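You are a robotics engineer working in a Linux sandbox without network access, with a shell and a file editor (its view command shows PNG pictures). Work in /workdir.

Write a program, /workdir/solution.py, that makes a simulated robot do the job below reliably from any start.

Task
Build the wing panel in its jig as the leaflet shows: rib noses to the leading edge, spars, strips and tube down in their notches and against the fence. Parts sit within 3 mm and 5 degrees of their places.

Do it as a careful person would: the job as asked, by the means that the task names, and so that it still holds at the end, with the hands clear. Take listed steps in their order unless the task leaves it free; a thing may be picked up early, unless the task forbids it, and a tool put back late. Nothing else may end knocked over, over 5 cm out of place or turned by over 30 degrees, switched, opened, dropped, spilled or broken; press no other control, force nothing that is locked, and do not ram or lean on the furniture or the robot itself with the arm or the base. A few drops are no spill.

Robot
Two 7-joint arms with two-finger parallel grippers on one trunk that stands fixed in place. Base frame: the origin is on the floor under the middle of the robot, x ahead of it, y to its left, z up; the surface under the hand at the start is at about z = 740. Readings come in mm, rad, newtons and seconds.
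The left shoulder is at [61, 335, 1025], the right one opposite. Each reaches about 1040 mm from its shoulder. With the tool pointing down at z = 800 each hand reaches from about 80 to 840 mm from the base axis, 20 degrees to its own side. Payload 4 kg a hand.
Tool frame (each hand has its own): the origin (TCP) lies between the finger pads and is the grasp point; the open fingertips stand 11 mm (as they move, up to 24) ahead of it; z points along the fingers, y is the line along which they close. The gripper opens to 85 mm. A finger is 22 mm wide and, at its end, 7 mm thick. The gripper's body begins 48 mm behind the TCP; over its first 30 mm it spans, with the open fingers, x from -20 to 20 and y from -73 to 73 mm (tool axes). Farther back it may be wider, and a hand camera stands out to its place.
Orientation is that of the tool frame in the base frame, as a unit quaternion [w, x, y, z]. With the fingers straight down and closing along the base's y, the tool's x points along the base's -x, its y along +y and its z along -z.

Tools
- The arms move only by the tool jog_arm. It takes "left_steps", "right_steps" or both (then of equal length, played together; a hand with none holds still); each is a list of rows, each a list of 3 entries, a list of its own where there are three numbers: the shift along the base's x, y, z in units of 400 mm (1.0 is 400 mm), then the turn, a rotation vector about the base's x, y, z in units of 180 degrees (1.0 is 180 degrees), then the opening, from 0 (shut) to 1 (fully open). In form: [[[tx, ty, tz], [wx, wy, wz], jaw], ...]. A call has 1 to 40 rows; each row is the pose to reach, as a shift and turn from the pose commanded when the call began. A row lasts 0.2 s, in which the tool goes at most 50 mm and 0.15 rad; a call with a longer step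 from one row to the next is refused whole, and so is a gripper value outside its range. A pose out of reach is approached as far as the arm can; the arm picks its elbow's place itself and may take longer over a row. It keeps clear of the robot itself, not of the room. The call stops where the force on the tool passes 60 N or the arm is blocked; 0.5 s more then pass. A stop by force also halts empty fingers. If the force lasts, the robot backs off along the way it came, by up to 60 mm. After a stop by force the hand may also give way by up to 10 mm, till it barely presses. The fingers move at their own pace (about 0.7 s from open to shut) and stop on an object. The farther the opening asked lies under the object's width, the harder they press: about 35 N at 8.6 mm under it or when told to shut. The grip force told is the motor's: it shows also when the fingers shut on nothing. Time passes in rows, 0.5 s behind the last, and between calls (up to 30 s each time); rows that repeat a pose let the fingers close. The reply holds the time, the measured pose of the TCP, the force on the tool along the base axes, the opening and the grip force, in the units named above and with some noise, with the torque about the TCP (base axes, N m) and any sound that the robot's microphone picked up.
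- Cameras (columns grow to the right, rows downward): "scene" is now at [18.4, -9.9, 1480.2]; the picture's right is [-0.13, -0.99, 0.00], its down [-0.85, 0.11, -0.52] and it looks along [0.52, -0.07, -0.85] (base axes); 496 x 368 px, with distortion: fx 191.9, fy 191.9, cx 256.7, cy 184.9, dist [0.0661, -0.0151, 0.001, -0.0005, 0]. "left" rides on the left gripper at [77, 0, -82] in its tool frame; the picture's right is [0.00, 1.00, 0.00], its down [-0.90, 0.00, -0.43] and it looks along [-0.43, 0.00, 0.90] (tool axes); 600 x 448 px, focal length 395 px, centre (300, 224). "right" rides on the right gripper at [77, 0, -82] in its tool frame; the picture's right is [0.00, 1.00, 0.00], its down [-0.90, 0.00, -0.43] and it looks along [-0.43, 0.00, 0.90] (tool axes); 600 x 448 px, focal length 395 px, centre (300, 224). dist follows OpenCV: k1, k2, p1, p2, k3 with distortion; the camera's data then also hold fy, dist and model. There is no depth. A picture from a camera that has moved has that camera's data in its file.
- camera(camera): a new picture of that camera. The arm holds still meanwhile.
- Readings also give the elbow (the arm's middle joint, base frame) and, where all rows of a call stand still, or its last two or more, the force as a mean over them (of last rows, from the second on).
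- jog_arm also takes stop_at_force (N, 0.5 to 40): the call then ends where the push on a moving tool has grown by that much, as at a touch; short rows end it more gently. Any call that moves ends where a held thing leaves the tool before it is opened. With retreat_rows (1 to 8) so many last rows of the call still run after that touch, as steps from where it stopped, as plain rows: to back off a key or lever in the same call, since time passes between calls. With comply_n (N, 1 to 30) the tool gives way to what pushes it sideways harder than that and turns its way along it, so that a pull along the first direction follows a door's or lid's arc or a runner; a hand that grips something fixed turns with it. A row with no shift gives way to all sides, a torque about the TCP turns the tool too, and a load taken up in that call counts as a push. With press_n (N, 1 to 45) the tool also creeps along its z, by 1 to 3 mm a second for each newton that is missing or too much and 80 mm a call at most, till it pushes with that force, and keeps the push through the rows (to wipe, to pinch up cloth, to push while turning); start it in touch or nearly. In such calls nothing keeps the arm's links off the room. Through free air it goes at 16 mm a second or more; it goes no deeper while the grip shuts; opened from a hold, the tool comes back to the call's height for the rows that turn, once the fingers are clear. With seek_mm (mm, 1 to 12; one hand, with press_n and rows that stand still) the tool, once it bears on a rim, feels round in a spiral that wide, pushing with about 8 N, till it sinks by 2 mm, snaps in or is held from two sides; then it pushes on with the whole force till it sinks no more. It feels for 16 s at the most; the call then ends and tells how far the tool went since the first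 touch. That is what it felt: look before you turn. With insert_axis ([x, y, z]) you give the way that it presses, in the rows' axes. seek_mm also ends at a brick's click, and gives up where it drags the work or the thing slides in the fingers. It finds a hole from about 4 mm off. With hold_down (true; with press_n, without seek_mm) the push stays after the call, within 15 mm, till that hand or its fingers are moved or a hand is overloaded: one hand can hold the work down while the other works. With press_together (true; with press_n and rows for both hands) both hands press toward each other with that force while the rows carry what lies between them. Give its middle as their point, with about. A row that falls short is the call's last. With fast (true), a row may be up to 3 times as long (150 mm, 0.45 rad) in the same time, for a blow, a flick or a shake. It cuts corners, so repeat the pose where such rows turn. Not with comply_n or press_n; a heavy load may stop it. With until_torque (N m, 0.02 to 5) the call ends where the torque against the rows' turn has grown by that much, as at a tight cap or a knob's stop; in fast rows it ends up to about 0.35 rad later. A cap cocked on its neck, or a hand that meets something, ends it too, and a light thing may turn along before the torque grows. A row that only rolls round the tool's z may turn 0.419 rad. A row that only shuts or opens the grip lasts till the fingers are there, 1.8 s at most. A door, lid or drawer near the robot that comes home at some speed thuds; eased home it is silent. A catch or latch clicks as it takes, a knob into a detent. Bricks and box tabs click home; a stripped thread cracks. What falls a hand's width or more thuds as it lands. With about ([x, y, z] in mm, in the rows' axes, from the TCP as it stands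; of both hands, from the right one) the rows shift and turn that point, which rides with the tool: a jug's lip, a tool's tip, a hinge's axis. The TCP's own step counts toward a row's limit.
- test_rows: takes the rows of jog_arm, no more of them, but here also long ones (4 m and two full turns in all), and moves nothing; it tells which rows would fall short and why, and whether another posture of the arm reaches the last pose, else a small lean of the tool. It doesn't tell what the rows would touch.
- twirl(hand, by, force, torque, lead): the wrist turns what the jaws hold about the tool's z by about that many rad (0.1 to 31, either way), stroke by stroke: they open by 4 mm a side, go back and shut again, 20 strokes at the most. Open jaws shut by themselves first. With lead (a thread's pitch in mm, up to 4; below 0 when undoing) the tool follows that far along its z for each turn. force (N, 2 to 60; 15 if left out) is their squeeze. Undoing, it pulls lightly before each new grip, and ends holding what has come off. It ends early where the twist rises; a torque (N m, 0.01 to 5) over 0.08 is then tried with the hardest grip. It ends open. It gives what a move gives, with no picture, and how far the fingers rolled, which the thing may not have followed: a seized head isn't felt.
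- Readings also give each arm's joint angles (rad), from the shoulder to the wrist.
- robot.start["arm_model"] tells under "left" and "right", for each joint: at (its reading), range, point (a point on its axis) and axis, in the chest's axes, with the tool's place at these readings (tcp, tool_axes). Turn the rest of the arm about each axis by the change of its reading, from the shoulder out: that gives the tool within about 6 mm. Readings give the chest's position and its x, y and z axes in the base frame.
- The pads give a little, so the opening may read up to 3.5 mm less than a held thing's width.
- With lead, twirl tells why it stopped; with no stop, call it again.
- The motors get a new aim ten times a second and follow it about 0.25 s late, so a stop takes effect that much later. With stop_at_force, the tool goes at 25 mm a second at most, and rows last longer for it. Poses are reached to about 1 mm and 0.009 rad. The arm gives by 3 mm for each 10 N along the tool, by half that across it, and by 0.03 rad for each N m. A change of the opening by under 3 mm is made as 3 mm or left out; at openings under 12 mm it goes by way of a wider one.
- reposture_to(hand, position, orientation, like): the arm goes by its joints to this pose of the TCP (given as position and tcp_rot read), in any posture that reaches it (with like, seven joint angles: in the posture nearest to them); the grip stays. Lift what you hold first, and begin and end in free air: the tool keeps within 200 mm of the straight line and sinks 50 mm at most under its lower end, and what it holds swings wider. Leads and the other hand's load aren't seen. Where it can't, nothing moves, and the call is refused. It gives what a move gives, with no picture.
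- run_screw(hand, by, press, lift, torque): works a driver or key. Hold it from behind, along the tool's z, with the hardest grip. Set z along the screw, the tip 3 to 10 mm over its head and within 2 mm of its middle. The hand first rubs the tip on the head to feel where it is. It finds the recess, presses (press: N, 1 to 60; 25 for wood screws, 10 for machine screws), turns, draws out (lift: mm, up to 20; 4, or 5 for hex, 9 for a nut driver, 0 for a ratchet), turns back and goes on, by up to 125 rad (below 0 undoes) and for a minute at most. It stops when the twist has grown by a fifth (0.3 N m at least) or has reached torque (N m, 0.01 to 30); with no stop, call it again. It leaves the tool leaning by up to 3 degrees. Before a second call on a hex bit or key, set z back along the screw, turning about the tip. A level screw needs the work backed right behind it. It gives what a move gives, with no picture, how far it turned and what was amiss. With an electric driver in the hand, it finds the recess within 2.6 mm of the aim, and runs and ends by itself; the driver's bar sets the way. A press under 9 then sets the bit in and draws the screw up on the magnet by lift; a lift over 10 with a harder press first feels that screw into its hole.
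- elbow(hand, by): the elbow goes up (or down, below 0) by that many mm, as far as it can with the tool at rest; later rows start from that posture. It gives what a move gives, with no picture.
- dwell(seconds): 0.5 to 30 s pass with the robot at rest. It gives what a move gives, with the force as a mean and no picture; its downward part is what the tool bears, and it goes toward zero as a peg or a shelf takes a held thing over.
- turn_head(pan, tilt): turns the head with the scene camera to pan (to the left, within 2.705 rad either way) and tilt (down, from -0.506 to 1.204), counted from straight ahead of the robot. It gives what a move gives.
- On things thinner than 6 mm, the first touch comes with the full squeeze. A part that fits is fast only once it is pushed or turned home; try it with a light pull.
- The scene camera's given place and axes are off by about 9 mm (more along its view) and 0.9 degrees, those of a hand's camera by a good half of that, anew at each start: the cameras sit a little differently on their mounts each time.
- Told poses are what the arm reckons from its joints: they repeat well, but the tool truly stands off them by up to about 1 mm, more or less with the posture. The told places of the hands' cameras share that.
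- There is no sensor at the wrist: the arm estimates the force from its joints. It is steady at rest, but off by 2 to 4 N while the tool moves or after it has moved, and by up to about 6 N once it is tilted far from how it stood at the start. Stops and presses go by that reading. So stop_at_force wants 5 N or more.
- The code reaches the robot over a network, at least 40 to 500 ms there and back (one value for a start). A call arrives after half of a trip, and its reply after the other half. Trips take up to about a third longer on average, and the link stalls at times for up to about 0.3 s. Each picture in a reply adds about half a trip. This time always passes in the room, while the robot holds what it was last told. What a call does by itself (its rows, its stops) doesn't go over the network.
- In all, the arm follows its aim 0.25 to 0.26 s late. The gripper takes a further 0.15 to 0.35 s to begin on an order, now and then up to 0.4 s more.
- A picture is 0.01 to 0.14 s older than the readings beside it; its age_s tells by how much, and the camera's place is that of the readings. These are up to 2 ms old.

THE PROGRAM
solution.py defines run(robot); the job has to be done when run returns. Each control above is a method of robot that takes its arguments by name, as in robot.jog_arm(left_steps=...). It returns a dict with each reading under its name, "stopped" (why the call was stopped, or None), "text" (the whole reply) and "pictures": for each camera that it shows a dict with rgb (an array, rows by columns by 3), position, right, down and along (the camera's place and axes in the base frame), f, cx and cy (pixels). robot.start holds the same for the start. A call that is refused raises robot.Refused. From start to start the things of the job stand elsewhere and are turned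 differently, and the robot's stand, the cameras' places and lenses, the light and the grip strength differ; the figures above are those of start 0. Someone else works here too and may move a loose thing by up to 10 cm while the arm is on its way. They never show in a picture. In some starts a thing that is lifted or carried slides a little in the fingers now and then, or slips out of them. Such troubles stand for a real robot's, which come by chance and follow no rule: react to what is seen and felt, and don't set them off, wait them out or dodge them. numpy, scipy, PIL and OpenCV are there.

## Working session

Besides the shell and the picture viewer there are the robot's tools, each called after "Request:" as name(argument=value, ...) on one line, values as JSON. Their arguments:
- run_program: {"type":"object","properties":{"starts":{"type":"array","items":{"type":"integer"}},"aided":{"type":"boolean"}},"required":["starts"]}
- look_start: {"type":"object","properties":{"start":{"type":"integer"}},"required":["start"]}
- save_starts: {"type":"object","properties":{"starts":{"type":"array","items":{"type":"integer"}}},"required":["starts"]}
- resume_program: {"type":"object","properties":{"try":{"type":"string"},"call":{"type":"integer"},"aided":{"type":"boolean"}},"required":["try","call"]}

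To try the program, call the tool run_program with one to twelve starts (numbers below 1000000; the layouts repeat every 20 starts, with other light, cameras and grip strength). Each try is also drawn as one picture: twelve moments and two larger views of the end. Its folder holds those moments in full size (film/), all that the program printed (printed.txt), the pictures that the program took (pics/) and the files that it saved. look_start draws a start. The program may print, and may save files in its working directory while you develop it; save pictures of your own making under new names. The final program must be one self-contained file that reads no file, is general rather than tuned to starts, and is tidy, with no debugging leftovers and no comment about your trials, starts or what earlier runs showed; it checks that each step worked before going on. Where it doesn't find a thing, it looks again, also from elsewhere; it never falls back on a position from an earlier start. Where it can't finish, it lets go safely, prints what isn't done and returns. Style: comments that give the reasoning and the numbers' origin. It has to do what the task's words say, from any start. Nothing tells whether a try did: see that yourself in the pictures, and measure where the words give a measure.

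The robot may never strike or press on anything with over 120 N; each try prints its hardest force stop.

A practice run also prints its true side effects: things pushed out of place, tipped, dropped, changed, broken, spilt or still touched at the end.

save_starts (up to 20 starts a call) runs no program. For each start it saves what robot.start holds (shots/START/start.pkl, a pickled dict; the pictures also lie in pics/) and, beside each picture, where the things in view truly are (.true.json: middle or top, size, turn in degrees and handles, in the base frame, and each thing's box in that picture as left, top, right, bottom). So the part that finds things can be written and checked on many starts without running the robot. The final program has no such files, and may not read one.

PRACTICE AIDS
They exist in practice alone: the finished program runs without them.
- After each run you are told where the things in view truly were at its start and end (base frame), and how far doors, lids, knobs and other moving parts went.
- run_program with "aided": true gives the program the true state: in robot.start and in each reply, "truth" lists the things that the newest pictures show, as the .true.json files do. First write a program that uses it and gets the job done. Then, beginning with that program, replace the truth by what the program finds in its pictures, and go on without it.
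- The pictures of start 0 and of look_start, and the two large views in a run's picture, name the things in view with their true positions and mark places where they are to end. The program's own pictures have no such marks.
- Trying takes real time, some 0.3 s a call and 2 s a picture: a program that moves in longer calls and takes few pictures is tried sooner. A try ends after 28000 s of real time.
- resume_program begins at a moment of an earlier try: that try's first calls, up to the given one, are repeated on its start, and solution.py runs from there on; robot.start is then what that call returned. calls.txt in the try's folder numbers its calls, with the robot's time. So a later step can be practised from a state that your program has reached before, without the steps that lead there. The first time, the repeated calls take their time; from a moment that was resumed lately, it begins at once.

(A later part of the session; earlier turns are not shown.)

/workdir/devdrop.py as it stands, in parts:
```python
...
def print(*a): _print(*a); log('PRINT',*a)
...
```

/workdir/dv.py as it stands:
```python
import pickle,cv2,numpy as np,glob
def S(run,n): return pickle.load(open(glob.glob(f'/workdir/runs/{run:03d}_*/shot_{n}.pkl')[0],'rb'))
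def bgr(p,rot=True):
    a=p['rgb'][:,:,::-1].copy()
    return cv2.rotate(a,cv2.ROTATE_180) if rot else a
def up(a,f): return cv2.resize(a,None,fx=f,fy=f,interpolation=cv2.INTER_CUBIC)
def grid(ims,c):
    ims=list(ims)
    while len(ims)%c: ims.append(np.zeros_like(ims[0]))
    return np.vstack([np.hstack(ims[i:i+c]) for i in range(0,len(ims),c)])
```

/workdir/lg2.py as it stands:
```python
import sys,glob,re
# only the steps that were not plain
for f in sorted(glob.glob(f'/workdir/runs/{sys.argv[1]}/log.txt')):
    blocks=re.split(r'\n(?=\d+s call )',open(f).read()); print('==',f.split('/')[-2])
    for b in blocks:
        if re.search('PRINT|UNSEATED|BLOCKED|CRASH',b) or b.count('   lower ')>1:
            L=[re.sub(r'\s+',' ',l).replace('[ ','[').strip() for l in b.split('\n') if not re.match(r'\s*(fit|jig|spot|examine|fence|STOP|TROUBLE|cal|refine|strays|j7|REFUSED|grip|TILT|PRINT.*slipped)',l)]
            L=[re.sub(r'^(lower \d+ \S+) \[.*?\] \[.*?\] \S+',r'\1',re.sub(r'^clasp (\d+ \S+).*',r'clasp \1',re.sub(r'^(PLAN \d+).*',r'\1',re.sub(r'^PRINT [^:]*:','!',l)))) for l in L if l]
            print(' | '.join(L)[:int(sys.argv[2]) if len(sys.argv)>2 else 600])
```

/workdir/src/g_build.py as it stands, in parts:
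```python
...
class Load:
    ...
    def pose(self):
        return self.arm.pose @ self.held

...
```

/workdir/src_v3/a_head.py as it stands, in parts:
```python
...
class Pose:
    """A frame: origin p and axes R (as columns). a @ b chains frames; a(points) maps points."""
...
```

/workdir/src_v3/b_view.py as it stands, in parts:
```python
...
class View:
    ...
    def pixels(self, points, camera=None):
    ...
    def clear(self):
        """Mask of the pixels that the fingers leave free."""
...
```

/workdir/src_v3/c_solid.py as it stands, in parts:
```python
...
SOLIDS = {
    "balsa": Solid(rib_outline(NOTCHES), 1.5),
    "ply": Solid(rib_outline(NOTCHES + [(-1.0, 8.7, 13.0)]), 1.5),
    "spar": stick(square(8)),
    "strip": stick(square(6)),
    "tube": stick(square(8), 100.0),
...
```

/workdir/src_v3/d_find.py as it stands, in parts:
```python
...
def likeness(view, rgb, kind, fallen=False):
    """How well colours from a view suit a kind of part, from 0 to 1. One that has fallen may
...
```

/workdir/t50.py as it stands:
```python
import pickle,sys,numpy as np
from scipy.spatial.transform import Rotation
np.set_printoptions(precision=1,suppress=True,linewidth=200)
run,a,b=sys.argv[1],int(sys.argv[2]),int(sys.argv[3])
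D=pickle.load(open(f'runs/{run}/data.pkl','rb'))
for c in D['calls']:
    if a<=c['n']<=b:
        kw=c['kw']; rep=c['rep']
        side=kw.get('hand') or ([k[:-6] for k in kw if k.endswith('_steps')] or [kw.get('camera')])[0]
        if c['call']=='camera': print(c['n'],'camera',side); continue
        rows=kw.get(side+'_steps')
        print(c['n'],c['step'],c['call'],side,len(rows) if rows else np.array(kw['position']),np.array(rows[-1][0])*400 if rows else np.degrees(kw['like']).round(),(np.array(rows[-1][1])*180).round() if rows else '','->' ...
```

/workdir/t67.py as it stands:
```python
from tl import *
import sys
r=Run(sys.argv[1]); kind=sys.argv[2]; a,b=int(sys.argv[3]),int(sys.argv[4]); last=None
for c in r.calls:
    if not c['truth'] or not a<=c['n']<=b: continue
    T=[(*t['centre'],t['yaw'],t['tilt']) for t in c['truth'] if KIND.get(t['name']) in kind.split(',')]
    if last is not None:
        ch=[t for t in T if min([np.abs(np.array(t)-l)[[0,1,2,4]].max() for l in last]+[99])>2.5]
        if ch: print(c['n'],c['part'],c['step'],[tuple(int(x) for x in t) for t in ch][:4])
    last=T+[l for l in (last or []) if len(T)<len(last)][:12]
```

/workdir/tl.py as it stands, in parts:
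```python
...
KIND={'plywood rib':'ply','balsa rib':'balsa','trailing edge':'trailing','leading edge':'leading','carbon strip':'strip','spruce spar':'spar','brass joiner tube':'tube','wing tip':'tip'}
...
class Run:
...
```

Request:
run_program(starts=[88,89,90,91,92,93,120,127], aided=true)

```text
start 88: the program ran to its end; ended at 726 s after 300 calls; force stops 0; side effects: none; picture: runs/026_start88/film.png
truly, at the start (base frame, mm): plywood rib middle [502.0, -459.0, 769.0], turned -79.0 degrees; plywood rib middle [476.0, -323.0, 769.0], turned -79.0 degrees; plywood rib middle [489.0, -391.0, 769.0], turned -79.0 degrees; balsa rib middle [472.0, -301.0, 769.0], turned -79.0 degrees; balsa rib middle [481.0, -346.0, 769.0], turned -79.0 degrees; balsa rib middle [485.0, -369.0, 769.0], turned -79.0 degrees; balsa rib middle [494.0, -414.0, 769.0], turned -79.0 degrees; balsa rib middle [498.0, -436.0, 769.0], turned -79.0 degrees; balsa rib middle [507.0, -482.0, 769.0], turned -79.0 degrees; trailing edge middle [460.0, 410.0, 756.0], turned -3.0 degrees; leading edge middle [458.0, 368.0, 759.0], turned -3.0 degrees; carbon strip middle [456.0, 336.0, 755.0], turned -3.0 degrees; spruce spar middle [454.0, 307.0, 756.0], turned -3.0 degrees; carbon strip middle [452.0, 278.0, 755.0], turned -3.0 degrees; spruce spar middle [451.0, 250.0, 756.0], turned -3.0 degrees; brass joiner tube middle [308.0, 148.0, 744.0], turned 22.0 degrees
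truly, at the end (base frame, mm): plywood rib middle [506.0, 155.0, 775.0], turned -90.0 degrees; plywood rib middle [506.0, 115.0, 775.0], turned -90.0 degrees; plywood rib middle [506.0, 75.0, 775.0], turned -90.0 degrees; balsa rib middle [472.0, -301.0, 769.0], turned -79.0 degrees; balsa rib middle [481.0, -347.0, 769.0], turned -79.0 degrees; balsa rib middle [485.0, -369.0, 769.0], turned -79.0 degrees; balsa rib middle [494.0, -414.0, 769.0], turned -79.0 degrees; balsa rib middle [498.0, -435.0, 769.0], turned -79.0 degrees; balsa rib middle [507.0, -482.0, 769.0], turned -79.0 degrees; trailing edge middle [460.0, 410.0, 756.0], turned -3.0 degrees; leading edge middle [458.0, 368.0, 759.0], turned -3.0 degrees; carbon strip middle [456.0, 336.0, 755.0], turned -3.0 degrees; spruce spar middle [533.0, -4.0, 766.0], turned -90.0 degrees; carbon strip middle [452.0, 278.0, 755.0], turned -3.0 degrees; spruce spar middle [451.0, 250.0, 756.0], turned -3.0 degrees; brass joiner tube middle [308.0, 148.0, 744.0], turned 22.0 degrees
rib 1: it slipped out of the fingers
rib 2: it slipped out of the fingers

start 89: the program ran to its end; ended at 1237 s after 501 calls; force stops 0; side effects: none; picture: runs/026_start89/film.png
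truly, at the start (base frame, mm): plywood rib middle [496.0, -539.0, 769.0], turned -103.0 degrees; plywood rib middle [526.0, -404.0, 769.0], turned -103.0 degrees; plywood rib middle [511.0, -471.0, 769.0], turned -103.0 degrees; balsa rib middle [532.0, -382.0, 769.0], turned -103.0 degrees; balsa rib middle [521.0, -427.0, 769.0], turned -103.0 degrees; balsa rib middle [516.0, -449.0, 769.0], turned -103.0 degrees; balsa rib middle [506.0, -494.0, 769.0], turned -103.0 degrees; balsa rib middle [501.0, -516.0, 769.0], turned -103.0 degrees; balsa rib middle [491.0, -561.0, 769.0], turned -103.0 degrees; trailing edge middle [601.0, 298.0, 756.0], turned -9.0 degrees; leading edge middle [594.0, 257.0, 759.0], turned -9.0 degrees; carbon strip middle [589.0, 225.0, 755.0], turned -9.0 degrees; spruce spar middle [584.0, 197.0, 756.0], turned -9.0 degrees; carbon strip middle [580.0, 168.0, 755.0], turned -9.0 degrees; spruce spar middle [575.0, 139.0, 756.0], turned -9.0 degrees; brass joiner tube middle [415.0, -22.0, 744.0], turned 146.0 degrees
truly, at the end (base frame, mm): plywood rib middle [605.0, -25.0, 775.0], turned -90.0 degrees; plywood rib middle [606.0, 55.0, 775.0], turned -90.0 degrees; plywood rib middle [606.0, 16.0, 775.0], turned -90.0 degrees; balsa rib middle [534.0, -381.0, 769.0], turned -103.0 degrees; balsa rib middle [523.0, -424.0, 769.0], turned -103.0 degrees; balsa rib middle [518.0, -446.0, 769.0], turned -103.0 degrees; balsa rib middle [506.0, -493.0, 769.0], turned -104.0 degrees; balsa rib middle [502.0, -516.0, 769.0], turned -103.0 degrees; balsa rib middle [490.0, -560.0, 769.0], turned -103.0 degrees; trailing edge middle [601.0, 298.0, 756.0], turned -9.0 degrees; leading edge middle [594.0, 257.0, 759.0], turned -9.0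 degrees; carbon strip middle [589.0, 225.0, 755.0], turned -9.0 degrees; spruce spar middle [584.0, 197.0, 756.0], turned -9.0 degrees; carbon strip middle [580.0, 168.0, 755.0], turned -9.0 degrees; spruce spar middle [633.0, -104.0, 766.0], turned -90.0 degrees; brass joiner tube middle [415.0, -22.0, 744.0], turned 146.0 degrees
rib 2: it slipped out of the fingers
rib 2: it lay too near another rib
rib 3: the fingers shut to 0.0 mm, not 3.0
rib 3: it slipped out of the fingers

start 90: the program ran to its end; ended at 789 s after 306 calls; force stops 0; side effects: none; picture: runs/026_start90/film.png
truly, at the start (base frame, mm): plywood rib middle [577.0, -476.0, 769.0], turned -90.0 degrees; plywood rib middle [576.0, -338.0, 769.0], turned -90.0 degrees; plywood rib middle [577.0, -407.0, 769.0], turned -90.0 degrees; balsa rib middle [576.0, -315.0, 769.0], turned -90.0 degrees; balsa rib middle [576.0, -361.0, 769.0], turned -90.0 degrees; balsa rib middle [576.0, -384.0, 769.0], turned -90.0 degrees; balsa rib middle [577.0, -430.0, 769.0], turned -90.0 degrees; balsa rib middle [577.0, -453.0, 769.0], turned -90.0 degrees; balsa rib middle [577.0, -499.0, 769.0], turned -90.0 degrees; trailing edge middle [592.0, 352.0, 756.0], turned -3.0 degrees; leading edge middle [590.0, 310.0, 759.0], turned -3.0 degrees; carbon strip middle [589.0, 278.0, 755.0], turned -3.0 degrees; spruce spar middle [588.0, 249.0, 756.0], turned -3.0 degrees; carbon strip middle [586.0, 220.0, 755.0], turned -3.0 degrees; spruce spar middle [585.0, 191.0, 756.0], turned -3.0 degrees; brass joiner tube middle [480.0, 31.0, 744.0], turned 46.0 degrees
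truly, at the end (base frame, mm): plywood rib middle [656.0, 26.0, 775.0], turned -90.0 degrees; plywood rib middle [656.0, 105.0, 775.0], turned -90.0 degrees; plywood rib middle [656.0, 65.0, 775.0], turned -90.0 degrees; balsa rib middle [576.0, -315.0, 769.0], turned -90.0 degrees; balsa rib middle [576.0, -361.0, 769.0], turned -90.0 degrees; balsa rib middle [576.0, -384.0, 769.0], turned -90.0 degrees; balsa rib middle [577.0, -430.0, 769.0], turned -90.0 degrees; balsa rib middle [577.0, -453.0, 769.0], turned -90.0 degrees; balsa rib middle [577.0, -499.0, 769.0], turned -90.0 degrees; trailing edge middle [592.0, 352.0, 756.0], turned -3.0 degrees; leading edge middle [590.0, 310.0, 759.0], turned -3.0 degrees; carbon strip middle [589.0, 278.0, 755.0], turned -3.0 degrees; spruce spar middle [588.0, 249.0, 756.0], turned -3.0 degrees; carbon strip middle [586.0, 220.0, 755.0], turned -3.0 degrees; spruce spar middle [683.0, -54.0, 766.0], turned -90.0 degrees; brass joiner tube middle [480.0, 31.0, 744.0], turned 46.0 degrees
rib 2: it slipped out of the fingers
rib 3: it slipped out of the fingers

start 91: the program ran to its end; ended at 1403 s after 654 calls; force stops 0; side effects: none; picture: runs/026_start91/film.png
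truly, at the start (base frame, mm): plywood rib middle [636.0, -436.0, 769.0], turned -66.0 degrees; plywood rib middle [580.0, -310.0, 769.0], turned -66.0 degrees; plywood rib middle [608.0, -373.0, 769.0], turned -66.0 degrees; balsa rib middle [571.0, -289.0, 769.0], turned -66.0 degrees; balsa rib middle [590.0, -331.0, 769.0], turned -66.0 degrees; balsa rib middle [599.0, -352.0, 769.0], turned -66.0 degrees; balsa rib middle [618.0, -394.0, 769.0], turned -66.0 degrees; balsa rib middle [627.0, -415.0, 769.0], turned -66.0 degrees; balsa rib middle [646.0, -457.0, 769.0], turned -66.0 degrees; trailing edge middle [575.0, 405.0, 756.0], turned 0.0 degrees; leading edge middle [575.0, 363.0, 759.0], turned 0.0 degrees; carbon strip middle [575.0, 331.0, 755.0], turned 0.0 degrees; spruce spar middle [574.0, 302.0, 756.0], turned 0.0 degrees; carbon strip middle [574.0, 273.0, 755.0], turned 0.0 degrees; spruce spar middle [574.0, 244.0, 756.0], turned 0.0 degrees; brass joiner tube middle [447.0, -86.0, 744.0], turned 117.0 degrees
truly, at the end (base frame, mm): plywood rib middle [606.0, 115.0, 775.0], turned -90.0 degrees; plywood rib middle [606.0, 155.0, 775.0], turned -90.0 degrees; plywood rib middle [425.0, -106.0, 760.0], turned -90.0 degrees; balsa rib middle [571.0, -286.0, 769.0], turned -67.0 degrees; balsa rib middle [589.0, -329.0, 769.0], turned -67.0 degrees; balsa rib middle [598.0, -350.0, 769.0], turned -67.0 degrees; balsa rib middle [605.0, 62.0, 772.0], turned -97.0 degrees; balsa rib middle [625.0, -413.0, 769.0], turned -67.0 degrees; balsa rib middle [643.0, -455.0, 769.0], turned -67.0 degrees; trailing edge middle [575.0, 405.0, 756.0], turned 0.0 degrees; leading edge middle [575.0, 363.0, 759.0], turned 0.0 degrees; carbon strip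 middle [575.0, 331.0, 755.0], turned 0.0 degrees; spruce spar middle [574.0, 302.0, 756.0], turned 0.0 degrees; carbon strip middle [574.0, 273.0, 755.0], turned 0.0 degrees; spruce spar middle [633.0, -4.0, 766.0], turned -90.0 degrees; brass joiner tube middle [447.0, -86.0, 744.0], turned 117.0 degrees
rib 2: it slipped out of the fingers
rib 2: it lay too near another rib
rib 2: it no longer lies where it was
rib 3: it slipped out of the fingers
rib 3: it does not go into its place
rib 3: it does not go into its place
rib 3: it does not go into its place
rib 3: it does not go into its place
Stopped: the rib 3 could not be put in. Not done: rib 3.

start 92: the program ran to its end; ended at 776 s after 290 calls; force stops 0; side effects: none; picture: runs/026_start92/film.png
truly, at the start (base frame, mm): plywood rib middle [490.0, -419.0, 769.0], turned -105.0 degrees; plywood rib middle [526.0, -285.0, 769.0], turned -105.0 degrees; plywood rib middle [508.0, -352.0, 769.0], turned -105.0 degrees; balsa rib middle [532.0, -263.0, 769.0], turned -105.0 degrees; balsa rib middle [520.0, -307.0, 769.0], turned -105.0 degrees; balsa rib middle [514.0, -330.0, 769.0], turned -105.0 degrees; balsa rib middle [502.0, -374.0, 769.0], turned -105.0 degrees; balsa rib middle [496.0, -396.0, 769.0], turned -105.0 degrees; balsa rib middle [484.0, -441.0, 769.0], turned -105.0 degrees; trailing edge middle [439.0, 459.0, 756.0], turned 5.0 degrees; leading edge middle [443.0, 417.0, 759.0], turned 5.0 degrees; carbon strip middle [445.0, 386.0, 755.0], turned 5.0 degrees; spruce spar middle [448.0, 357.0, 756.0], turned 5.0 degrees; carbon strip middle [450.0, 328.0, 755.0], turned 5.0 degrees; spruce spar middle [452.0, 299.0, 756.0], turned 5.0 degrees; brass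 joiner tube middle [309.0, 139.0, 744.0], turned 35.0 degrees
truly, at the end (base frame, mm): plywood rib middle [506.0, 125.0, 775.0], turned -90.0 degrees; plywood rib middle [506.0, 205.0, 775.0], turned -90.0 degrees; plywood rib middle [506.0, 165.0, 775.0], turned -90.0 degrees; balsa rib middle [526.0, -262.0, 769.0], turned -105.0 degrees; balsa rib middle [514.0, -306.0, 769.0], turned -105.0 degrees; balsa rib middle [509.0, -328.0, 769.0], turned -105.0 degrees; balsa rib middle [497.0, -373.0, 769.0], turned -105.0 degrees; balsa rib middle [491.0, -395.0, 769.0], turned -105.0 degrees; balsa rib middle [480.0, -440.0, 769.0], turned -105.0 degrees; trailing edge middle [439.0, 459.0, 756.0], turned 5.0 degrees; leading edge middle [443.0, 417.0, 759.0], turned 5.0 degrees; carbon strip middle [445.0, 386.0, 755.0], turned 5.0 degrees; spruce spar middle [448.0, 357.0, 756.0], turned 5.0 degrees; carbon strip middle [450.0, 328.0, 755.0], turned 5.0 degrees; spruce spar middle [533.0, 46.0, 766.0], turned -90.0 degrees; brass joiner tube middle [309.0, 139.0, 744.0], turned 35.0 degrees
rib 2: it slipped out of the fingers
rib 2: it lay too near another rib
rib 3: it slipped out of the fingers

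start 93: the program ran to its end; ended at 1558 s after 685 calls; force stops 0; side effects: none; picture: runs/026_start93/film.png
truly, at the start (base frame, mm): plywood rib middle [673.0, -363.0, 769.0], turned -86.0 degrees; plywood rib middle [663.0, -226.0, 769.0], turned -86.0 degrees; plywood rib middle [668.0, -295.0, 769.0], turned -86.0 degrees; balsa rib middle [661.0, -203.0, 769.0], turned -86.0 degrees; balsa rib middle [664.0, -249.0, 769.0], turned -86.0 degrees; balsa rib middle [666.0, -272.0, 769.0], turned -86.0 degrees; balsa rib middle [669.0, -317.0, 769.0], turned -86.0 degrees; balsa rib middle [671.0, -340.0, 769.0], turned -86.0 degrees; balsa rib middle [674.0, -386.0, 769.0], turned -86.0 degrees; trailing edge middle [570.0, 437.0, 756.0], turned 5.0 degrees; leading edge middle [573.0, 395.0, 759.0], turned 5.0 degrees; carbon strip middle [576.0, 363.0, 755.0], turned 5.0 degrees; spruce spar middle [578.0, 334.0, 756.0], turned 5.0 degrees; carbon strip middle [581.0, 305.0, 755.0], turned 5.0 degrees; spruce spar middle [583.0, 277.0, 756.0], turned 5.0 degrees; brass joiner tube middle [417.0, 107.0, 744.0], turned -25.0 degrees
truly, at the end (base frame, mm): plywood rib middle [605.0, 125.0, 775.0], turned -90.0 degrees; plywood rib middle [606.0, 205.0, 775.0], turned -90.0 degrees; plywood rib middle [606.0, 165.0, 775.0], turned -90.0 degrees; balsa rib middle [669.0, -202.0, 769.0], turned -86.0 degrees; balsa rib middle [661.0, -248.0, 774.0], turned -84.0 degrees; balsa rib middle [666.0, -272.0, 769.0], turned -86.0 degrees; balsa rib middle [671.0, -318.0, 769.0], turned -86.0 degrees; balsa rib middle [521.0, -195.0, 748.0], turned -18.0 degrees; balsa rib middle [675.0, -387.0, 769.0], turned -86.0 degrees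; trailing edge middle [570.0, 437.0, 756.0], turned 5.0 degrees; leading edge middle [573.0, 395.0, 759.0], turned 5.0 degrees; carbon strip middle [576.0, 363.0, 755.0], turned 5.0 degrees; spruce spar middle [633.0, 46.0, 766.0], turned -90.0 degrees; carbon strip middle [581.0, 305.0, 755.0], turned 5.0 degrees; spruce spar middle [583.0, 277.0, 756.0], turned 5.0 degrees; brass joiner tube middle [417.0, 107.0, 744.0], turned -25.0 degrees
rib 2: it slipped out of the fingers
rib 2: it lay too near another rib
rib 2: it no longer lies where it was
rib 2: the fingers meet something on the way to it
rib 3: it lay too near another rib
rib 3: it slipped out of the fingers
rib 3: it slipped out of the fingers

start 120: the program ran to its end; ended at 728 s after 274 calls; force stops 0; side effects: none; picture: runs/026_start120/film.png
truly, at the start (base frame, mm): plywood rib middle [519.0, -417.0, 769.0], turned -99.0 degrees; plywood rib middle [540.0, -281.0, 769.0], turned -99.0 degrees; plywood rib middle [529.0, -349.0, 769.0], turned -99.0 degrees; balsa rib middle [543.0, -258.0, 769.0], turned -99.0 degrees; balsa rib middle [536.0, -304.0, 769.0], turned -99.0 degrees; balsa rib middle [533.0, -326.0, 769.0], turned -99.0 degrees; balsa rib middle [526.0, -372.0, 769.0], turned -99.0 degrees; balsa rib middle [523.0, -394.0, 769.0], turned -99.0 degrees; balsa rib middle [516.0, -440.0, 769.0], turned -99.0 degrees; trailing edge middle [565.0, 375.0, 756.0], turned 0.0 degrees; leading edge middle [566.0, 333.0, 759.0], turned 0.0 degrees; carbon strip middle [566.0, 301.0, 755.0], turned 0.0 degrees; spruce spar middle [566.0, 272.0, 756.0], turned 0.0 degrees; carbon strip middle [566.0, 243.0, 755.0], turned 0.0 degrees; spruce spar middle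 [566.0, 214.0, 756.0], turned 0.0 degrees; brass joiner tube middle [318.0, 36.0, 744.0], turned 83.0 degrees
truly, at the end (base frame, mm): plywood rib middle [506.0, 75.0, 775.0], turned -90.0 degrees; plywood rib middle [506.0, 155.0, 775.0], turned -90.0 degrees; plywood rib middle [506.0, 115.0, 775.0], turned -90.0 degrees; balsa rib middle [543.0, -256.0, 769.0], turned -98.0 degrees; balsa rib middle [536.0, -304.0, 769.0], turned -98.0 degrees; balsa rib middle [533.0, -327.0, 769.0], turned -98.0 degrees; balsa rib middle [526.0, -372.0, 769.0], turned -98.0 degrees; balsa rib middle [523.0, -395.0, 769.0], turned -98.0 degrees; balsa rib middle [516.0, -440.0, 769.0], turned -98.0 degrees; trailing edge middle [565.0, 375.0, 756.0], turned 0.0 degrees; leading edge middle [566.0, 333.0, 759.0], turned 0.0 degrees; carbon strip middle [566.0, 301.0, 755.0], turned 0.0 degrees; spruce spar middle [533.0, -4.0, 766.0], turned -90.0 degrees; carbon strip middle [566.0, 243.0, 755.0], turned 0.0 degrees; spruce spar middle [566.0, 214.0, 756.0], turned 0.0 degrees; brass joiner tube middle [318.0, 36.0, 744.0], turned 83.0 degrees
rib 1: it slipped out of the fingers
rib 2: it slipped out of the fingers

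start 127: the program ran to its end; ended at 798 s after 324 calls; force stops 0; side effects: none; picture: runs/026_start127/film.png
truly, at the start (base frame, mm): plywood rib middle [596.0, -392.0, 769.0], turned -96.0 degrees; plywood rib middle [612.0, -255.0, 769.0], turned -96.0 degrees; plywood rib middle [604.0, -324.0, 769.0], turned -96.0 degrees; balsa rib middle [614.0, -232.0, 769.0], turned -96.0 degrees; balsa rib middle [609.0, -278.0, 769.0], turned -96.0 degrees; balsa rib middle [606.0, -301.0, 769.0], turned -96.0 degrees; balsa rib middle [601.0, -346.0, 769.0], turned -96.0 degrees; balsa rib middle [599.0, -369.0, 769.0], turned -96.0 degrees; balsa rib middle [594.0, -415.0, 769.0], turned -96.0 degrees; trailing edge middle [626.0, 438.0, 756.0], turned -2.0 degrees; leading edge middle [625.0, 396.0, 759.0], turned -2.0 degrees; carbon strip middle [623.0, 364.0, 755.0], turned -2.0 degrees; spruce spar middle [622.0, 335.0, 756.0], turned -2.0 degrees; carbon strip middle [621.0, 307.0, 755.0], turned -2.0 degrees; spruce spar middle [620.0, 278.0, 756.0], turned -2.0 degrees; brass joiner tube middle [458.0, 190.0, 744.0], turned -78.0 degrees
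truly, at the end (base frame, mm): plywood rib middle [656.0, 165.0, 775.0], turned -90.0 degrees; plywood rib middle [656.0, 205.0, 775.0], turned -90.0 degrees; plywood rib middle [656.0, 125.0, 775.0], turned -90.0 degrees; balsa rib middle [614.0, -232.0, 769.0], turned -96.0 degrees; balsa rib middle [609.0, -278.0, 769.0], turned -96.0 degrees; balsa rib middle [606.0, -301.0, 769.0], turned -96.0 degrees; balsa rib middle [601.0, -346.0, 769.0], turned -96.0 degrees; balsa rib middle [599.0, -367.0, 769.0], turned -96.0 degrees; balsa rib middle [594.0, -415.0, 769.0], turned -96.0 degrees; trailing edge middle [626.0, 438.0, 756.0], turned -2.0 degrees; leading edge middle [625.0, 396.0, 759.0], turned -2.0 degrees; carbon strip middle [623.0, 364.0, 755.0], turned -2.0 degrees; spruce spar middle [622.0, 335.0, 756.0], turned -2.0 degrees; carbon strip middle [621.0, 307.0, 755.0], turned -2.0 degrees; spruce spar middle [683.0, 46.0, 766.0], turned -90.0 degrees; brass joiner tube middle [458.0, 190.0, 744.0], turned -78.0 degrees
rib 2: it slipped out of the fingers
rib 3: it slipped out of the fingers
```

```bash
cd /workdir; python t65.py 026_start91 026_start93 026_start89 2>&1 | sed -E 's/ +/ /g' | cut -c1-165; python lg2.py '026_start9[13]' 1500 | sed 's/inspect [^|]*| //g'
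```

```text
026_start91
 159 r rib [ 10. -385. 12.] up [ 0. -1. 0.1] spot [-68. -5.2 6.9] tip z 17.2 open 20.0 -> 20.0 F [-0.5, 0.1, -0.3] stop [764.0, 767.0] 90
 193 r rib [ -12. -392. 13.] up [ 0. -1. 0.01] spot [-67.3 5. 7. ] tip z 7.7 open 20.0 -> 19.2 F [1.9, -1.3, 1.1] [764.0, 767.0] 90
 348 r rib [ -10. -396. 13.] up [-0. -1. 0.] spot [-67.6 4.9 7.2] tip z 8.1 open 19.6 -> 14.0 F [0.6, -0.5, 0.4] [764.0, 767.0] 90
026_start93
 157 r rib [ 67. -390. 13.] up [-0. 1. 0.01] spot [-67.3 5.1 6.6] tip z 18.1 open 19.6 -> 19.6 F [0.0, 1.0, 2.5] stop [764.0, 767.0] 90
 191 r rib [ 44. -392. 13.] up [-0. 1. 0.] spot [-66.8 -5.1 6.9] tip z 8.1 open 19.6 -> 20.0 F [0.1, 0.3, 1.1] stop [756.0, 783.0] 0
 229 l rib [ -10. -287. 11.] up [-0.27 0.96 -0.09] spot [67.1 0.8 11. ] tip z -7.9 open 27.2 -> 27.2 F [-2.8, 0.5, 2.8] stop [739.0, 785.0] 95
 239 r rib [ -11. -287. 10.] up [-0.27 0.96 -0.09] spot [-68.5 1.3 7.6] tip z 29.5 open 19.2 -> 19.2 F [-0.5, 1.6, 0.8] stop [739.0, 785.0] 95
 249 l rib [ -10. -287. 11.] up [-0.27 0.96 -0.09] spot [45. 0.5 12.5] tip z -2.2 open 32.4 -> 32.8 F [-2.1, -0.4, 6.5] [739.0, 785.0] 94
 259 r rib [ -11. -291. 10.] up [-0.27 0.96 -0.09] spot [-45.8 2.2 9.3] tip z 23.8 open 24.4 -> 24.4 F [1.2, 1.6, 2.1] stop [739.0, 785.0] 95
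 267 r rib [ -11. -291. 10.] up [-0.27 0.96 -0.09] spot [-1.9 1.5 13.7] tip z 10.8 open 33.2 -> 33.2 F [-0.8, 1.4, 3.5] stop [739.0, 785.0] 95
 276 r rib [ -11. -291. 10.] up [-0.27 0.96 -0.09] spot [-23. 1.7 12.1] tip z 16.8 open 30.4 -> 30.4 F [1.4, 2.4, 1.6] stop [739.0, 785.0] 95
 286 l rib [ -10. -290. 10.] up [-0.27 0.96 -0.09] spot [67.4 1. 10.5] tip z -7.7 open 28.0 -> 28.0 F [-5.2, 0.9, 8.2] [739.0, 785.0] 95
 410 r rib [ -8. -293. 11.] up [-0.27 0.96 -0.1 ] spot [-68.5 0.1 7.5] tip z 29.1 open 19.2 -> 19.2 F [1.4, 0.9, 0.5] stop [739.0, 786.0] 96
 497 r rib [ -9. -293. 11.] up [-0.27 0.96 -0.1 ] spot [-45.7 0.5 8.9] tip z 22.9 open 24.0 -> 24.0 F [1.0, -0.2, 1.4] stop [739.0, 786.0] 96
 504 r rib [ -9. -293. 11.] up [-0.27 0.96 -0.1 ] spot [-0.7 3.5 13.6] tip z 12.9 open 33.2 -> 33.2 F [0.2, 1.3, 1.8] stop [739.0, 785.0] 96
 511 r rib [ -9. -293. 11.] up [-0.27 0.96 -0.1 ] spot [-23.3 0.7 12.2] tip z 16.6 open 30.0 -> 30.0 F [0.7, 1.1, 1.0] stop [739.0, 785.0] 96
 520 l rib [ -8. -292. 11.] up [-0.27 0.96 -0.1 ] spot [66.3 1.6 11.4] tip z -6.7 open 27.2 -> 27.2 F [-2.3, 2.0, 2.8] stop [739.0, 785.0] 96
 528 r rib [ -9. -293. 11.] up [-0.27 0.96 -0.1 ] spot [22.8 0. 14.1] tip z 3.2 open 33.2 -> 33.2 F [-0.4, 1.8, 1.5] stop [739.0, 785.0] 96
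 538 l rib [ -8. -292. 11.] up [-0.27 0.96 -0.1 ] spot [44.8 -3.5 13.1] tip z -5.9 open 32.4 -> 26.4 F [-1.6, 0.6, 0.6] [739.0, 785.0] 96
 591 l rib [-2. 66. 20.] up [0. 1. 0.03] spot [-67.4 -0.7 7.2] tip z 19.1 open 19.6 -> 14.0 F [-4.2, 0.4, 5.0] stop [771.0, 774.0] 91
 633 l rib [-54. -88. 21.] up [ 0.09 -0.97 -0.23] spot [-67.5 4.9 7.5] tip z 8.9 open 20.0 -> 14.0 F [-3.2, -1.2, 4.0] [760.0, 782.0] 101
026_start89
 152 r rib [-103. -425. 13.] up [-0. 1. 0.03] spot [-67.1 -1. 7.2] tip z 12.2 open 19.9 -> 19.9 F [-0.6, 0.7, 5.8] stop [744.0, 797.0] 170
 454 l rib [ 2. 91. 40.] up [-0. 0.01 -1. ] spot [-0. -0.2 13.4] tip z 27.0 open 11.5 -> 2.9 F [0.2, 1.2, 1.6] [765.0, 793.0] 180
== 026_start91
271s call 119 rib 2 | clasp 131 2.8 | DROP 1 4 4 | FIND 156 [10, -385, 12, 24, 0, -84] T[-0.3 0.2 0.4] y-108 t90 | BLOCKED clasp 162 20.0 [-0.3 0.3 -32.8] [0.5, 0.8, -1.1] | ! it lay too near another rib | FIND 190 [-11, -394, 13, 24, 0, -89] T[-1.3 -0.1 0.7] y179 t90 | BLOCKED clasp 198 19.2 [-0. -0.1 -32.2] [0.4, -0.4, -1.0] | ! it no longer lies where it was | FIND 257 [30, -429, 3, 23, 0, 0] T[-1. 0.2 0. ] y0 t0 | clasp 265 3.2 | lower 276 -0.12 T[-0.6 -0.8 -0.5] y0 t0
684s call 283 rib 3 | FIND 298 [-6, -399, 3, 16, 0, 0] T[-3.8 17.7 -4. ] y-173 t90 | clasp 304 3.2 | DROP 3 16 16 | FIND 345 [-10, -396, 13, 19, 0, -90] T[-1.2 0.1 0.1] y178 t90 | clasp 351 14.0 | PLAN 354 | clasp 366 2.8 | PLAN 370 | clasp 380 2.8 | lower 394 12.23 T[-0.3 -0.7 -0.9] y0 t1 | lower 404 12.96 T[-0.2 -0.8 -1.5] y-1 t2 | lower 414 12.49 T[-0.6 -1.3 -1.1] y-1 t3 | ! it does not go into its place | FIND 448 [-179, -100, -6, -1, -5, 0] T[-0.8 -1.2 0.4] y1 t5 | clasp 454 2.8 | lower 464 11.8 T[-0.5 -0.2 0.7] y0 t1 | lower 476 12.7 T[-0.7 -0.2 -1.3] y0 t1 | lower 486 12.05 T[0. -0.7 -0.4] y0 t1 | ! it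 does not go into its place | FIND 519 [-179, -100, -6, 0, -5, 0] T[-0.4 -1. 0.4] y1 t5 | clasp 525 2.8 | lower 543 11.13 T[-0.3 -0.6 0.3] y0 t1 | lower 553 12.73 T[-0.9 -0. -1.2] y0 t0 | lower 563 12.68 T[-0.2 -0.1 -1.3] y0 t0 | ! it does not go into its place | FIND 596 [-179, -101, -6, 0, -5, 0] T[-0.8 -1.1 0.5] y1 t5 | clasp 603 3.2 | lower 614 11.49 T[-0.7 -0.3 0.1] y0 t1 | lower 625 12.72 T[-0.8 -0.1 -1.3] y-0 t1 | lower 636 12.78 T[-0.6 -0.9 -1.3] y-0 t0 | ! it does not go into its place | ! the rib 3 could not be put in. Not done: rib 3. | end 1402.5
== 026_start93
258s call 116 rib 2 | clasp 128 2.8 | DROP 1 3 3 | FIND 154 [68, -390, 13, 7, 0, 89] T[-0.7 0. -0.7] y-2 t90 | BLOCKED clasp 160 19.6 [0.1 -0.4 -32. ] [1.2, 0.8, -2.1] | ! it lay too near another rib | FIND 188 [45, -392, 13, 7, 0, 90] T[-0.8 -0.1 -0.2] y-144 t90 | SOUND 194 heard: thud | BLOCKED clasp 196 20.0 [0.2 -0.1 -32.2] [-0.7, 1.9, -2.7] | ! it no longer lies where it was | FIND 224 [-10, -287, 11, -158, 16, 95] T[-0.1 0.6 0.8] y-108 t95 | BLOCKED clasp 232 27.2 [0. -0.1 -31.5] [-2.2, -0.5, -0.3] | BLOCKED clasp 243 19.2 [-0.2 0.3 -32.3] [2.6, 2.0, -2.5] | BLOCKED clasp 254 32.8 [-0.2 0.1 -32.5] [-1.6, -0.2, 0.4] | BLOCKED clasp 262 24.4 [-0. -0.4 -32.1] [2.6, 1.2, -1.4] | BLOCKED clasp 270 33.2 [0.1 0.3 -31.3] [2.4, 2.4, -1.7] | BLOCKED clasp 280 30.4 [0.3 0.2 -32. ] [0.3, 1.6, 1.1] | BLOCKED clasp 291 28.0 [0.8 -0.3 -32.4] [-3.2, -1.0, 0.2] | ! the fingers meet something on the way to it | FIND 347 [62, -340, 3, 4, 0, 0] T[-0.8 0.3 0.1] y-0 t0 | clasp 353 2.8 | lower 363 -0.77 T[-0.8 -0.4 0.2] y-0 t0
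850s call 370 rib 3 | FIND 407 [-8, -293, 11, -155, 16, 96] T[0.3 0.4 1.1] y-111 t96 | BLOCKED clasp 413 19.2 [0.1 -0.1 -32. ] [2.0, 1.7, -2.0] | ! it lay too near another rib | FIND 493 [-8, -293, 11, -155, 16, 96] T[2.2 0.8 -0. ] y-111 t96 | BLOCKED clasp 500 24.0 [0.7 -0.2 -32.1] [0.2, 3.0, -1.4] | BLOCKED clasp 507 33.2 [0. 0.1 -31.2] [1.3, 2.8, -0.7] | BLOCKED clasp 514 30.0 [-0.2 -0.2 -31.4] [3.2, 1.4, -1.9] | BLOCKED clasp 523 27.2 [-4. -0.1 -31.6] [-2.4, 1.0, 1.6] | BLOCKED clasp 532 33.2 [-0.5 0. -31.5] [2.0, 1.5, -1.4] | clasp 541 26.4 | PLAN 544 | clasp 557 3.2 | DROP 3 3 3 | FIND 587 [-2, 66, 20, 10, 0, 88] T[-1. -0.3 1.1] y172 t90 | clasp 595 14.0 | PLAN 598 | SOUND 603 heard: thud | FIND 628 [-53, -88, 22, 66, -5, -103] T[-0. -0.5 0.2] y-156 t101 | clasp 636 14.0 | PLAN 639 | clasp 653 3.2 | lower 666 0.1 T[-1.8 -0.4 -0.7] y-0 t0 | end 1557.7
```

```bash
cd /workdir; python t50.py 026_start93 192 196 | cut -c1-200; python t67.py 026_start93 balsa,ply 160 200 | cut -c1-200; python t67.py 026_start91 balsa,ply 160 300 | cut -c1-200;  sed -n '/call 283 rib 3/,/DROP/p' runs/026_start91/log.txt | cut -c1-170; cat src/d_find.py
```

```text
192 clasp jog_arm right 2 [-0.5 -0.2  0. ] [0. 0. 0.] -> [ 584.9 -362.   817. ] [-26.  51. -42.  86.  38.  58. -19.] 19.6 None
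193 clasp jog_arm right 7 [ -0.1  -0.1 -32. ] [0. 0. 0.] -> [ 584.9 -362.7  788.8] [-26.  53. -40.  88.  40.  54. -20.] 19.6 None
194 clasp jog_arm right 3 [0. 0. 0.] [ 0.  0. -0.] -> [ 585.1 -362.4  784.2] [-25.  54. -39.  88.  40.  53. -20.] 0.0 stopped in row 3 (right hand): the held thing left the tool;
195 clasp jog_arm right 3 [0. 0. 0.] [ 0. -0. -0.] -> [ 585.1 -362.4  784.3] [-25.  54. -39.  88.  40.  53. -20.] 20.0 None
196 clasp jog_arm right 7 [-0.5 -0.  32.6] [-0.  0.  0.] -> [ 584.8 -362.3  817. ] [-26.  51. -41.  87.  37.  57. -19.] 20.0 None
164 rib 2 shove [(653, -361, 765, -1, 90), (654, -342, 769, -85, 0)]
193 rib 2 clasp [(651, -342, 779, -85, 13)]
194 rib 2 clasp [(589, -230, 777, 119, 61), (670, -319, 770, -86, 4), (523, -192, 749, -49, 93)]
195 rib 2 clasp [(591, -229, 762, 4, 95), (670, -318, 769, -86, 0), (522, -194, 748, 3, 88)]
161 rib 2 clasp [(616, -391, 770, -66, 10)]
166 rib 2 shove [(589, -386, 765, 144, 90), (598, -399, 770, -66, 12)]
195 rib 2 clasp [(598, -406, 776, -73, 9)]
196 rib 2 clasp [(591, -389, 766, -75, 89)]
197 rib 2 clasp [(598, -402, 773, -71, 4)]
266 rib 2 install [(633, -434, 784, -67, 1)]
267 rib 2 install [(634, -435, 816, -67, 1)]
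268 rib 2 insert [(606, 115, 816, -90, 1)]
275 rib 2 lower [(606, 115, 810, -90, 0)]
276 rib 2 lower [(606, 115, 775, -90, 0)]
684s call 283 rib 3
   spot 67 ply [(0.17, -12, -390, 19), (0.03, -16, -378, 27), (0.0, -18, -184, 7)]
   spot 68 ply [(0.31, -12, -390, 19), (0.09, -14, -382, 11), (0.08, -16, -374, 27)]
   examine 69 0.75 [0.75, 0.61, 0.51, 0.44, 0.45, 0.46] [  3.04 -10.46   0.     0.     0.    -3.14] T[-4.1 17.5 -4. ] y-173 t90
   spot 70 ply [(0.22, -14, -392, 19), (0.09, -16, -384, 27), (0.0, -12, -182, -5)]
   examine 71 0.78 [0.78, 0.45, 0.55, 0.46, 0.39, 0.43] [ 5.26 -9.4   0.    0.    0.   -3.07] T[-3.8 17.7 -4. ] y-173 t90
   FIND 298 [-6, -399, 3, 16, 0, 0] T[-3.8 17.7 -4. ] y-173 t90
   grip right side 0 [-164.   -0.    0.] [13.  0. 23.]
   fit last_look [72] [-4.48  3.01  0.    0.    0.    3.06] [0.52 0.32] T[ 1.5 15.3 -4. ] y-176 t90
    clasp 304 3.2 [ 0.1  0.2 -0.2] [1.5, -0.6, 0.4]
  DROP 3 16 16


# ---------------------------------------------------------------------------------------------
# Finding parts by colour and shape.
# ---------------------------------------------------------------------------------------------
# Colours as log(red/green), log(blue/green) and log(green), each with its spread, in a light in
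# which the cutting mat looks like MAT. Brass mirrors the lamps: it runs from gold to white.
MAT = np.array([0.325, 0.5, 0.447])
PALE = [((0.08, -0.21, 0.0), (0.05, 0.06, 0.22))]
COLOURS = {
    "balsa": [((0.165, -0.31, -0.5), (0.05, 0.06, 0.35))],
    "ply": [((0.31, -0.2, -1.27), (0.07, 0.15, 0.35)), ((0.42, -0.39, -1.15), (0.05, 0.07, 0.3))],
    "spar": [((0.19, -0.47, -0.17), (0.06, 0.08, 0.28))],
    "strip": [((0.0, 0.04, -0.97), (0.07, 0.09, 0.47))],
    "tube": [((0.27, -1.1, -0.7), (0.06, 0.15, 0.35)), ((0.2, -0.87, -0.3), (0.08, 0.15, 0.5)),
             ((0.08, -0.62, 0.1), (0.06, 0.12, 0.2)), ((-0.02, -0.2, 0.15), (0.06, 0.25, 0.2))],
    "leading": PALE, "trailing": PALE, "tip": PALE,
}


def white_balance(rgb, earlier):
    """The gains that make the mat, the only green thing about, look like MAT; the earlier ones
    if the picture shows too little of it."""
    rgb = rgb[::4, ::4].reshape(-1, 3)
    green = (rgb[:, 1] > 1.25 * rgb[:, 0]) & (rgb[:, 1] > 0.95 * rgb[:, 2]) & (rgb[:, 1] > 40)
    return MAT / np.percentile(rgb[green], 60, axis=0) if green.mean() > 0.05 else earlier


def likeness(view, rgb, kind, fallen=False):
    """How well colours from a view suit a kind of part, from 0 to 1. One that has fallen may
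    catch the light in other ways: a balsa rib that lies flat looks pale."""
    tones = np.moveaxis(np.log(rgb * view.gains + 0.03), -1, 0)
    best, slack = 0.0, 1.5 if fallen else 1.0
    for middle, spread in COLOURS[kind] + (PALE if fallen and kind == "balsa" else []):
        red, green, blue = tones
        # A channel that is burnt out may truly be as much brighter as the colour needs.
        green = np.where(rgb[..., 1] > 243, np.maximum(green, blue - middle[1]), green)
        red = np.where(rgb[..., 0] > 243, np.maximum(red, green + middle[0]), red)
        off = (np.stack([red - green, blue - green, green], -1) - middle) / spread / slack
        best = np.maximum(best, np.exp(-0.5 * (off ** 2).sum(-1)))
    return np.minimum(1.5 * best, 1).astype(np.float32)


def colour_suits(view, kind, pose):
    """Whether what lies at this pose has that kind's colour. Shaded sides included, a part's own
    colour scores over 0.3 and any other under 0.15."""
    mask = np.zeros(view.rgb.shape[:2], np.uint8)
    outline = cv2.convexHull(np.rint(view.pixels(pose(SOLIDS[kind].corners))).astype(np.int32))
    colours = view.rgb[cv2.fillConvexPoly(mask, outline, 1) & view.clear() > 0]
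    return len(colours) > 0 and likeness(view, colours, kind).mean() > 0.2


def footprint(solid, cell):
    """The solid seen from above: its face, a band along its sides and a cap beyond its ends."""
    low, high = solid.box
    half = (np.maximum(-low, high)[:2] + 16) / cell
    xs, ys = (np.arange(-int(h), int(h) + 1) * cell for h in half)
    hull = cv2.convexHull(solid.corners[:, :2].astype(np.float32))
    depth = np.array([[cv2.pointPolygonTest(hull, (x, y), True) for x in xs] for y in ys])
    along = np.meshgrid(xs, ys)[solid.long]
    beyond = (along < low[solid.long]) | (along > high[solid.long])
    face = np.clip(depth / cell + 0.5, 0, 1)
    # Seen aslant, a tall part's side face widens it, so the band starts farther out.
    gap = 2 + 0.2 * high[2]
    sides = ~beyond & (depth < -gap) & (depth > -gap - 5)
    across = np.abs(np.meshgrid(xs, ys)[1 - solid.long] - (low + high)[1 - solid.long] / 2)
    ends = beyond & (depth < -2.5) & (depth > -12) & (across < max(cell, min(high - low) / 2))
    return [(m / m.sum()).astype(np.float32) for m in (face, sides, ends)]


def spot(view, kind, middle, half, angles, count=3, cell=2.0):
    """Rough poses of parts of a kind beside the board, as (score, pose), best first. Their origin
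    lies within half of the point middle, and level with it; angles are the turns to try."""
    solid = SOLIDS[kind]
    face, sides, ends = footprint(solid, cell)
    turns = np.radians(angles)
    size = np.array(face.shape[::-1]) * cell / 2
    margin = np.max(np.abs(np.outer(np.cos(turns), size))
                    + np.abs(np.outer(np.sin(turns), size[::-1])), 0)
    height = solid.box[1][2] * (0.6 if solid.box[1][2] > 20 else 0.9)
    image, mask = view.plan(Pose(middle).shifted((0, 0, height)), half + margin, cell)
    offsets = np.stack(np.meshgrid(*[(np.arange(n) - n // 2) * cell for n in mask.shape[::-1]],
                                   [0.0]), -1)[:, :, 0]
    points = offsets + middle
    mask &= ~((points[..., :2] > BOARD_BOX[0]) & (points[..., :2] < BOARD_BOX[1])).all(-1)
    like = likeness(view, image, kind)
    # Bare mat under the face counts against it; places out of view count for nothing. Only its
    # two free ends tell the tube from a stretch of a longer stick.
    around = -0.6 * sides - (1.0 if kind == "tube" else 0.3) * ends
    score, angle = match([like - 0.25, like], mask, [face, around], angles, cell)
    score[(np.abs(offsets[..., :2]) > half).any(-1)] = -1
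    found = []
    for _ in range(count):
        best = np.unravel_index(score.argmax(), score.shape)
        pose = level(*points[best], angle[best])
        found.append((float(score[best]), pose))
        score[(np.abs(pose.inv(points)[..., :2]) < np.maximum(size - 10, 8)).all(-1)] = -1
    return found
```

```bash
cd /workdir; cat > t68.py <<'E'
from tl import *
import collections,re
def share(view,kind,pose,solid):
    mask=np.zeros(view.rgb.shape[:2],np.uint8)
    outline=cv2.convexHull(np.rint(view.pixels(pose(solid.corners))).astype(np.int32))
    colours=view.rgb[cv2.fillConvexPoly(mask,outline,1)&view.clear()>0]
    return likeness(view,colours,kind).mean() if len(colours) else 0
R=collections.defaultdict(list)
for f in sorted(glob.glob('runs/02[2-6]*/data.pkl')):
    r=Run(f.split('/')[-2]); best={}
    for ft in r.fits:
        if ft['kind'] not in('ply','balsa') or ft['step'] not in('examine','measure','seated'): continue
        k=ft['views'][0]
        if k not in best or ft['share'].sum()>best[k]['share'].sum(): best[k]=ft
    for k,ft in best.items():
        v=r.v(k); v.camera=Pose(*ft['cams'][0]); P=Pose(*ft['pose']); S=SOLIDS[ft['kind']]; J=Pose(*r.views[k]['jig'])
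        T=[t for t in r.views[k]['truth'] or [] if 'rib' in t['name']]
        if not T: continue
        c=J(P(S.spine.p)); t=min(T,key=lambda t:np.linalg.norm(t['centre']-c)); ok=np.linalg.norm(t['centre']-c)<7 and KIND[t['name']]==ft['kind']
        other='ply' if ft['kind']=='balsa' else 'balsa'
        step=ft['step']+(r.views[k]['side'][0] if ft['step']=='measure' else '')
        R[step,ft['kind'],ok].append((ft['share'].sum(),share(v,ft['kind'],P,S),share(v,other,P,S),r.name,k))
pickle.dump(dict(R),open('kinds.pkl','wb'))
for key in sorted(R):
    a=np.array([x[:3] for x in R[key]]); print(key,len(a),'score',np.percentile(a[:,0],(0,5,50,100)),'own',np.percentile(a[:,1],(0,5,50,100)),'other',np.percentile(a[:,2],(0,50,95,100)),'diff',np.percentile(a[:,1]-a[:,2],(0,5,50,100)))
E
time python t68.py
```

```text
('examine', 'balsa', np.False_) 127 score [0.32 0.39 0.59 0.8 ] own [0.   0.   0.33 0.8 ] other [0.   0.04 0.19 0.28] diff [-0.13  0.    0.23  0.8 ]
('examine', 'balsa', True) 124 score [0.48 1.11 1.27 1.44] own [0.13 0.54 0.77 0.9 ] other [0.03 0.06 0.11 0.15] diff [0.05 0.43 0.71 0.86]
('examine', 'ply', False) 46 score [0.47 0.53 0.72 1.05] own [0.06 0.11 0.29 0.63] other [0.   0.2  0.57 0.73] diff [-0.66 -0.42  0.03  0.61]
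('examine', 'ply', True) 131 score [0.45 1.24 1.49 1.61] own [0.4  0.43 0.5  0.61] other [0.   0.01 0.02 0.05] diff [0.37 0.42 0.49 0.6 ]
('measurel', 'balsa', True) 120 score [0.71 0.88 1.09 1.5 ] own [0.32 0.39 0.5  0.64] other [0.   0.01 0.01 0.01] diff [0.32 0.38 0.49 0.63]
('measurel', 'ply', True) 130 score [0.62 0.82 0.98 1.35] own [0.19 0.22 0.34 0.57] other [0.   0.   0.01 0.01] diff [0.18 0.21 0.34 0.56]
('measurer', 'balsa', True) 120 score [0.66 0.93 1.42 1.77] own [0.11 0.54 0.65 0.75] other [0.01 0.02 0.04 0.07] diff [0.04 0.51 0.63 0.73]
('measurer', 'ply', np.False_) 1 score [1.39 1.39 1.39 1.39] own [0.45 0.45 0.45 0.45] other [0.01 0.01 0.01 0.01] diff [0.44 0.44 0.44 0.44]
('measurer', 'ply', True) 129 score [0.68 0.8  1.39 1.79] own [0.18 0.37 0.6  0.79] other [0.   0.01 0.03 0.05] diff [0.18 0.36 0.59 0.78]
('seated', 'balsa', True) 143 score [0.98 1.13 1.34 1.52] own [0.18 0.23 0.35 0.53] other [0.   0.01 0.02 0.02] diff [0.18 0.22 0.34 0.51]
('seated', 'ply', np.False_) 1 score [0.61 0.61 0.61 0.61] own [0.67 0.67 0.67 0.67] other [0.01 0.01 0.01 0.01] diff [0.65 0.65 0.65 0.65]
('seated', 'ply', True) 128 score [0.79 0.83 1.2  1.5 ] own [0.49 0.53 0.6  0.65] other [0.   0.01 0.02 0.03] diff [0.48 0.5  0.58 0.64]
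real	0m29.997s
user	0m26.802s
sys	0m2.727s
```

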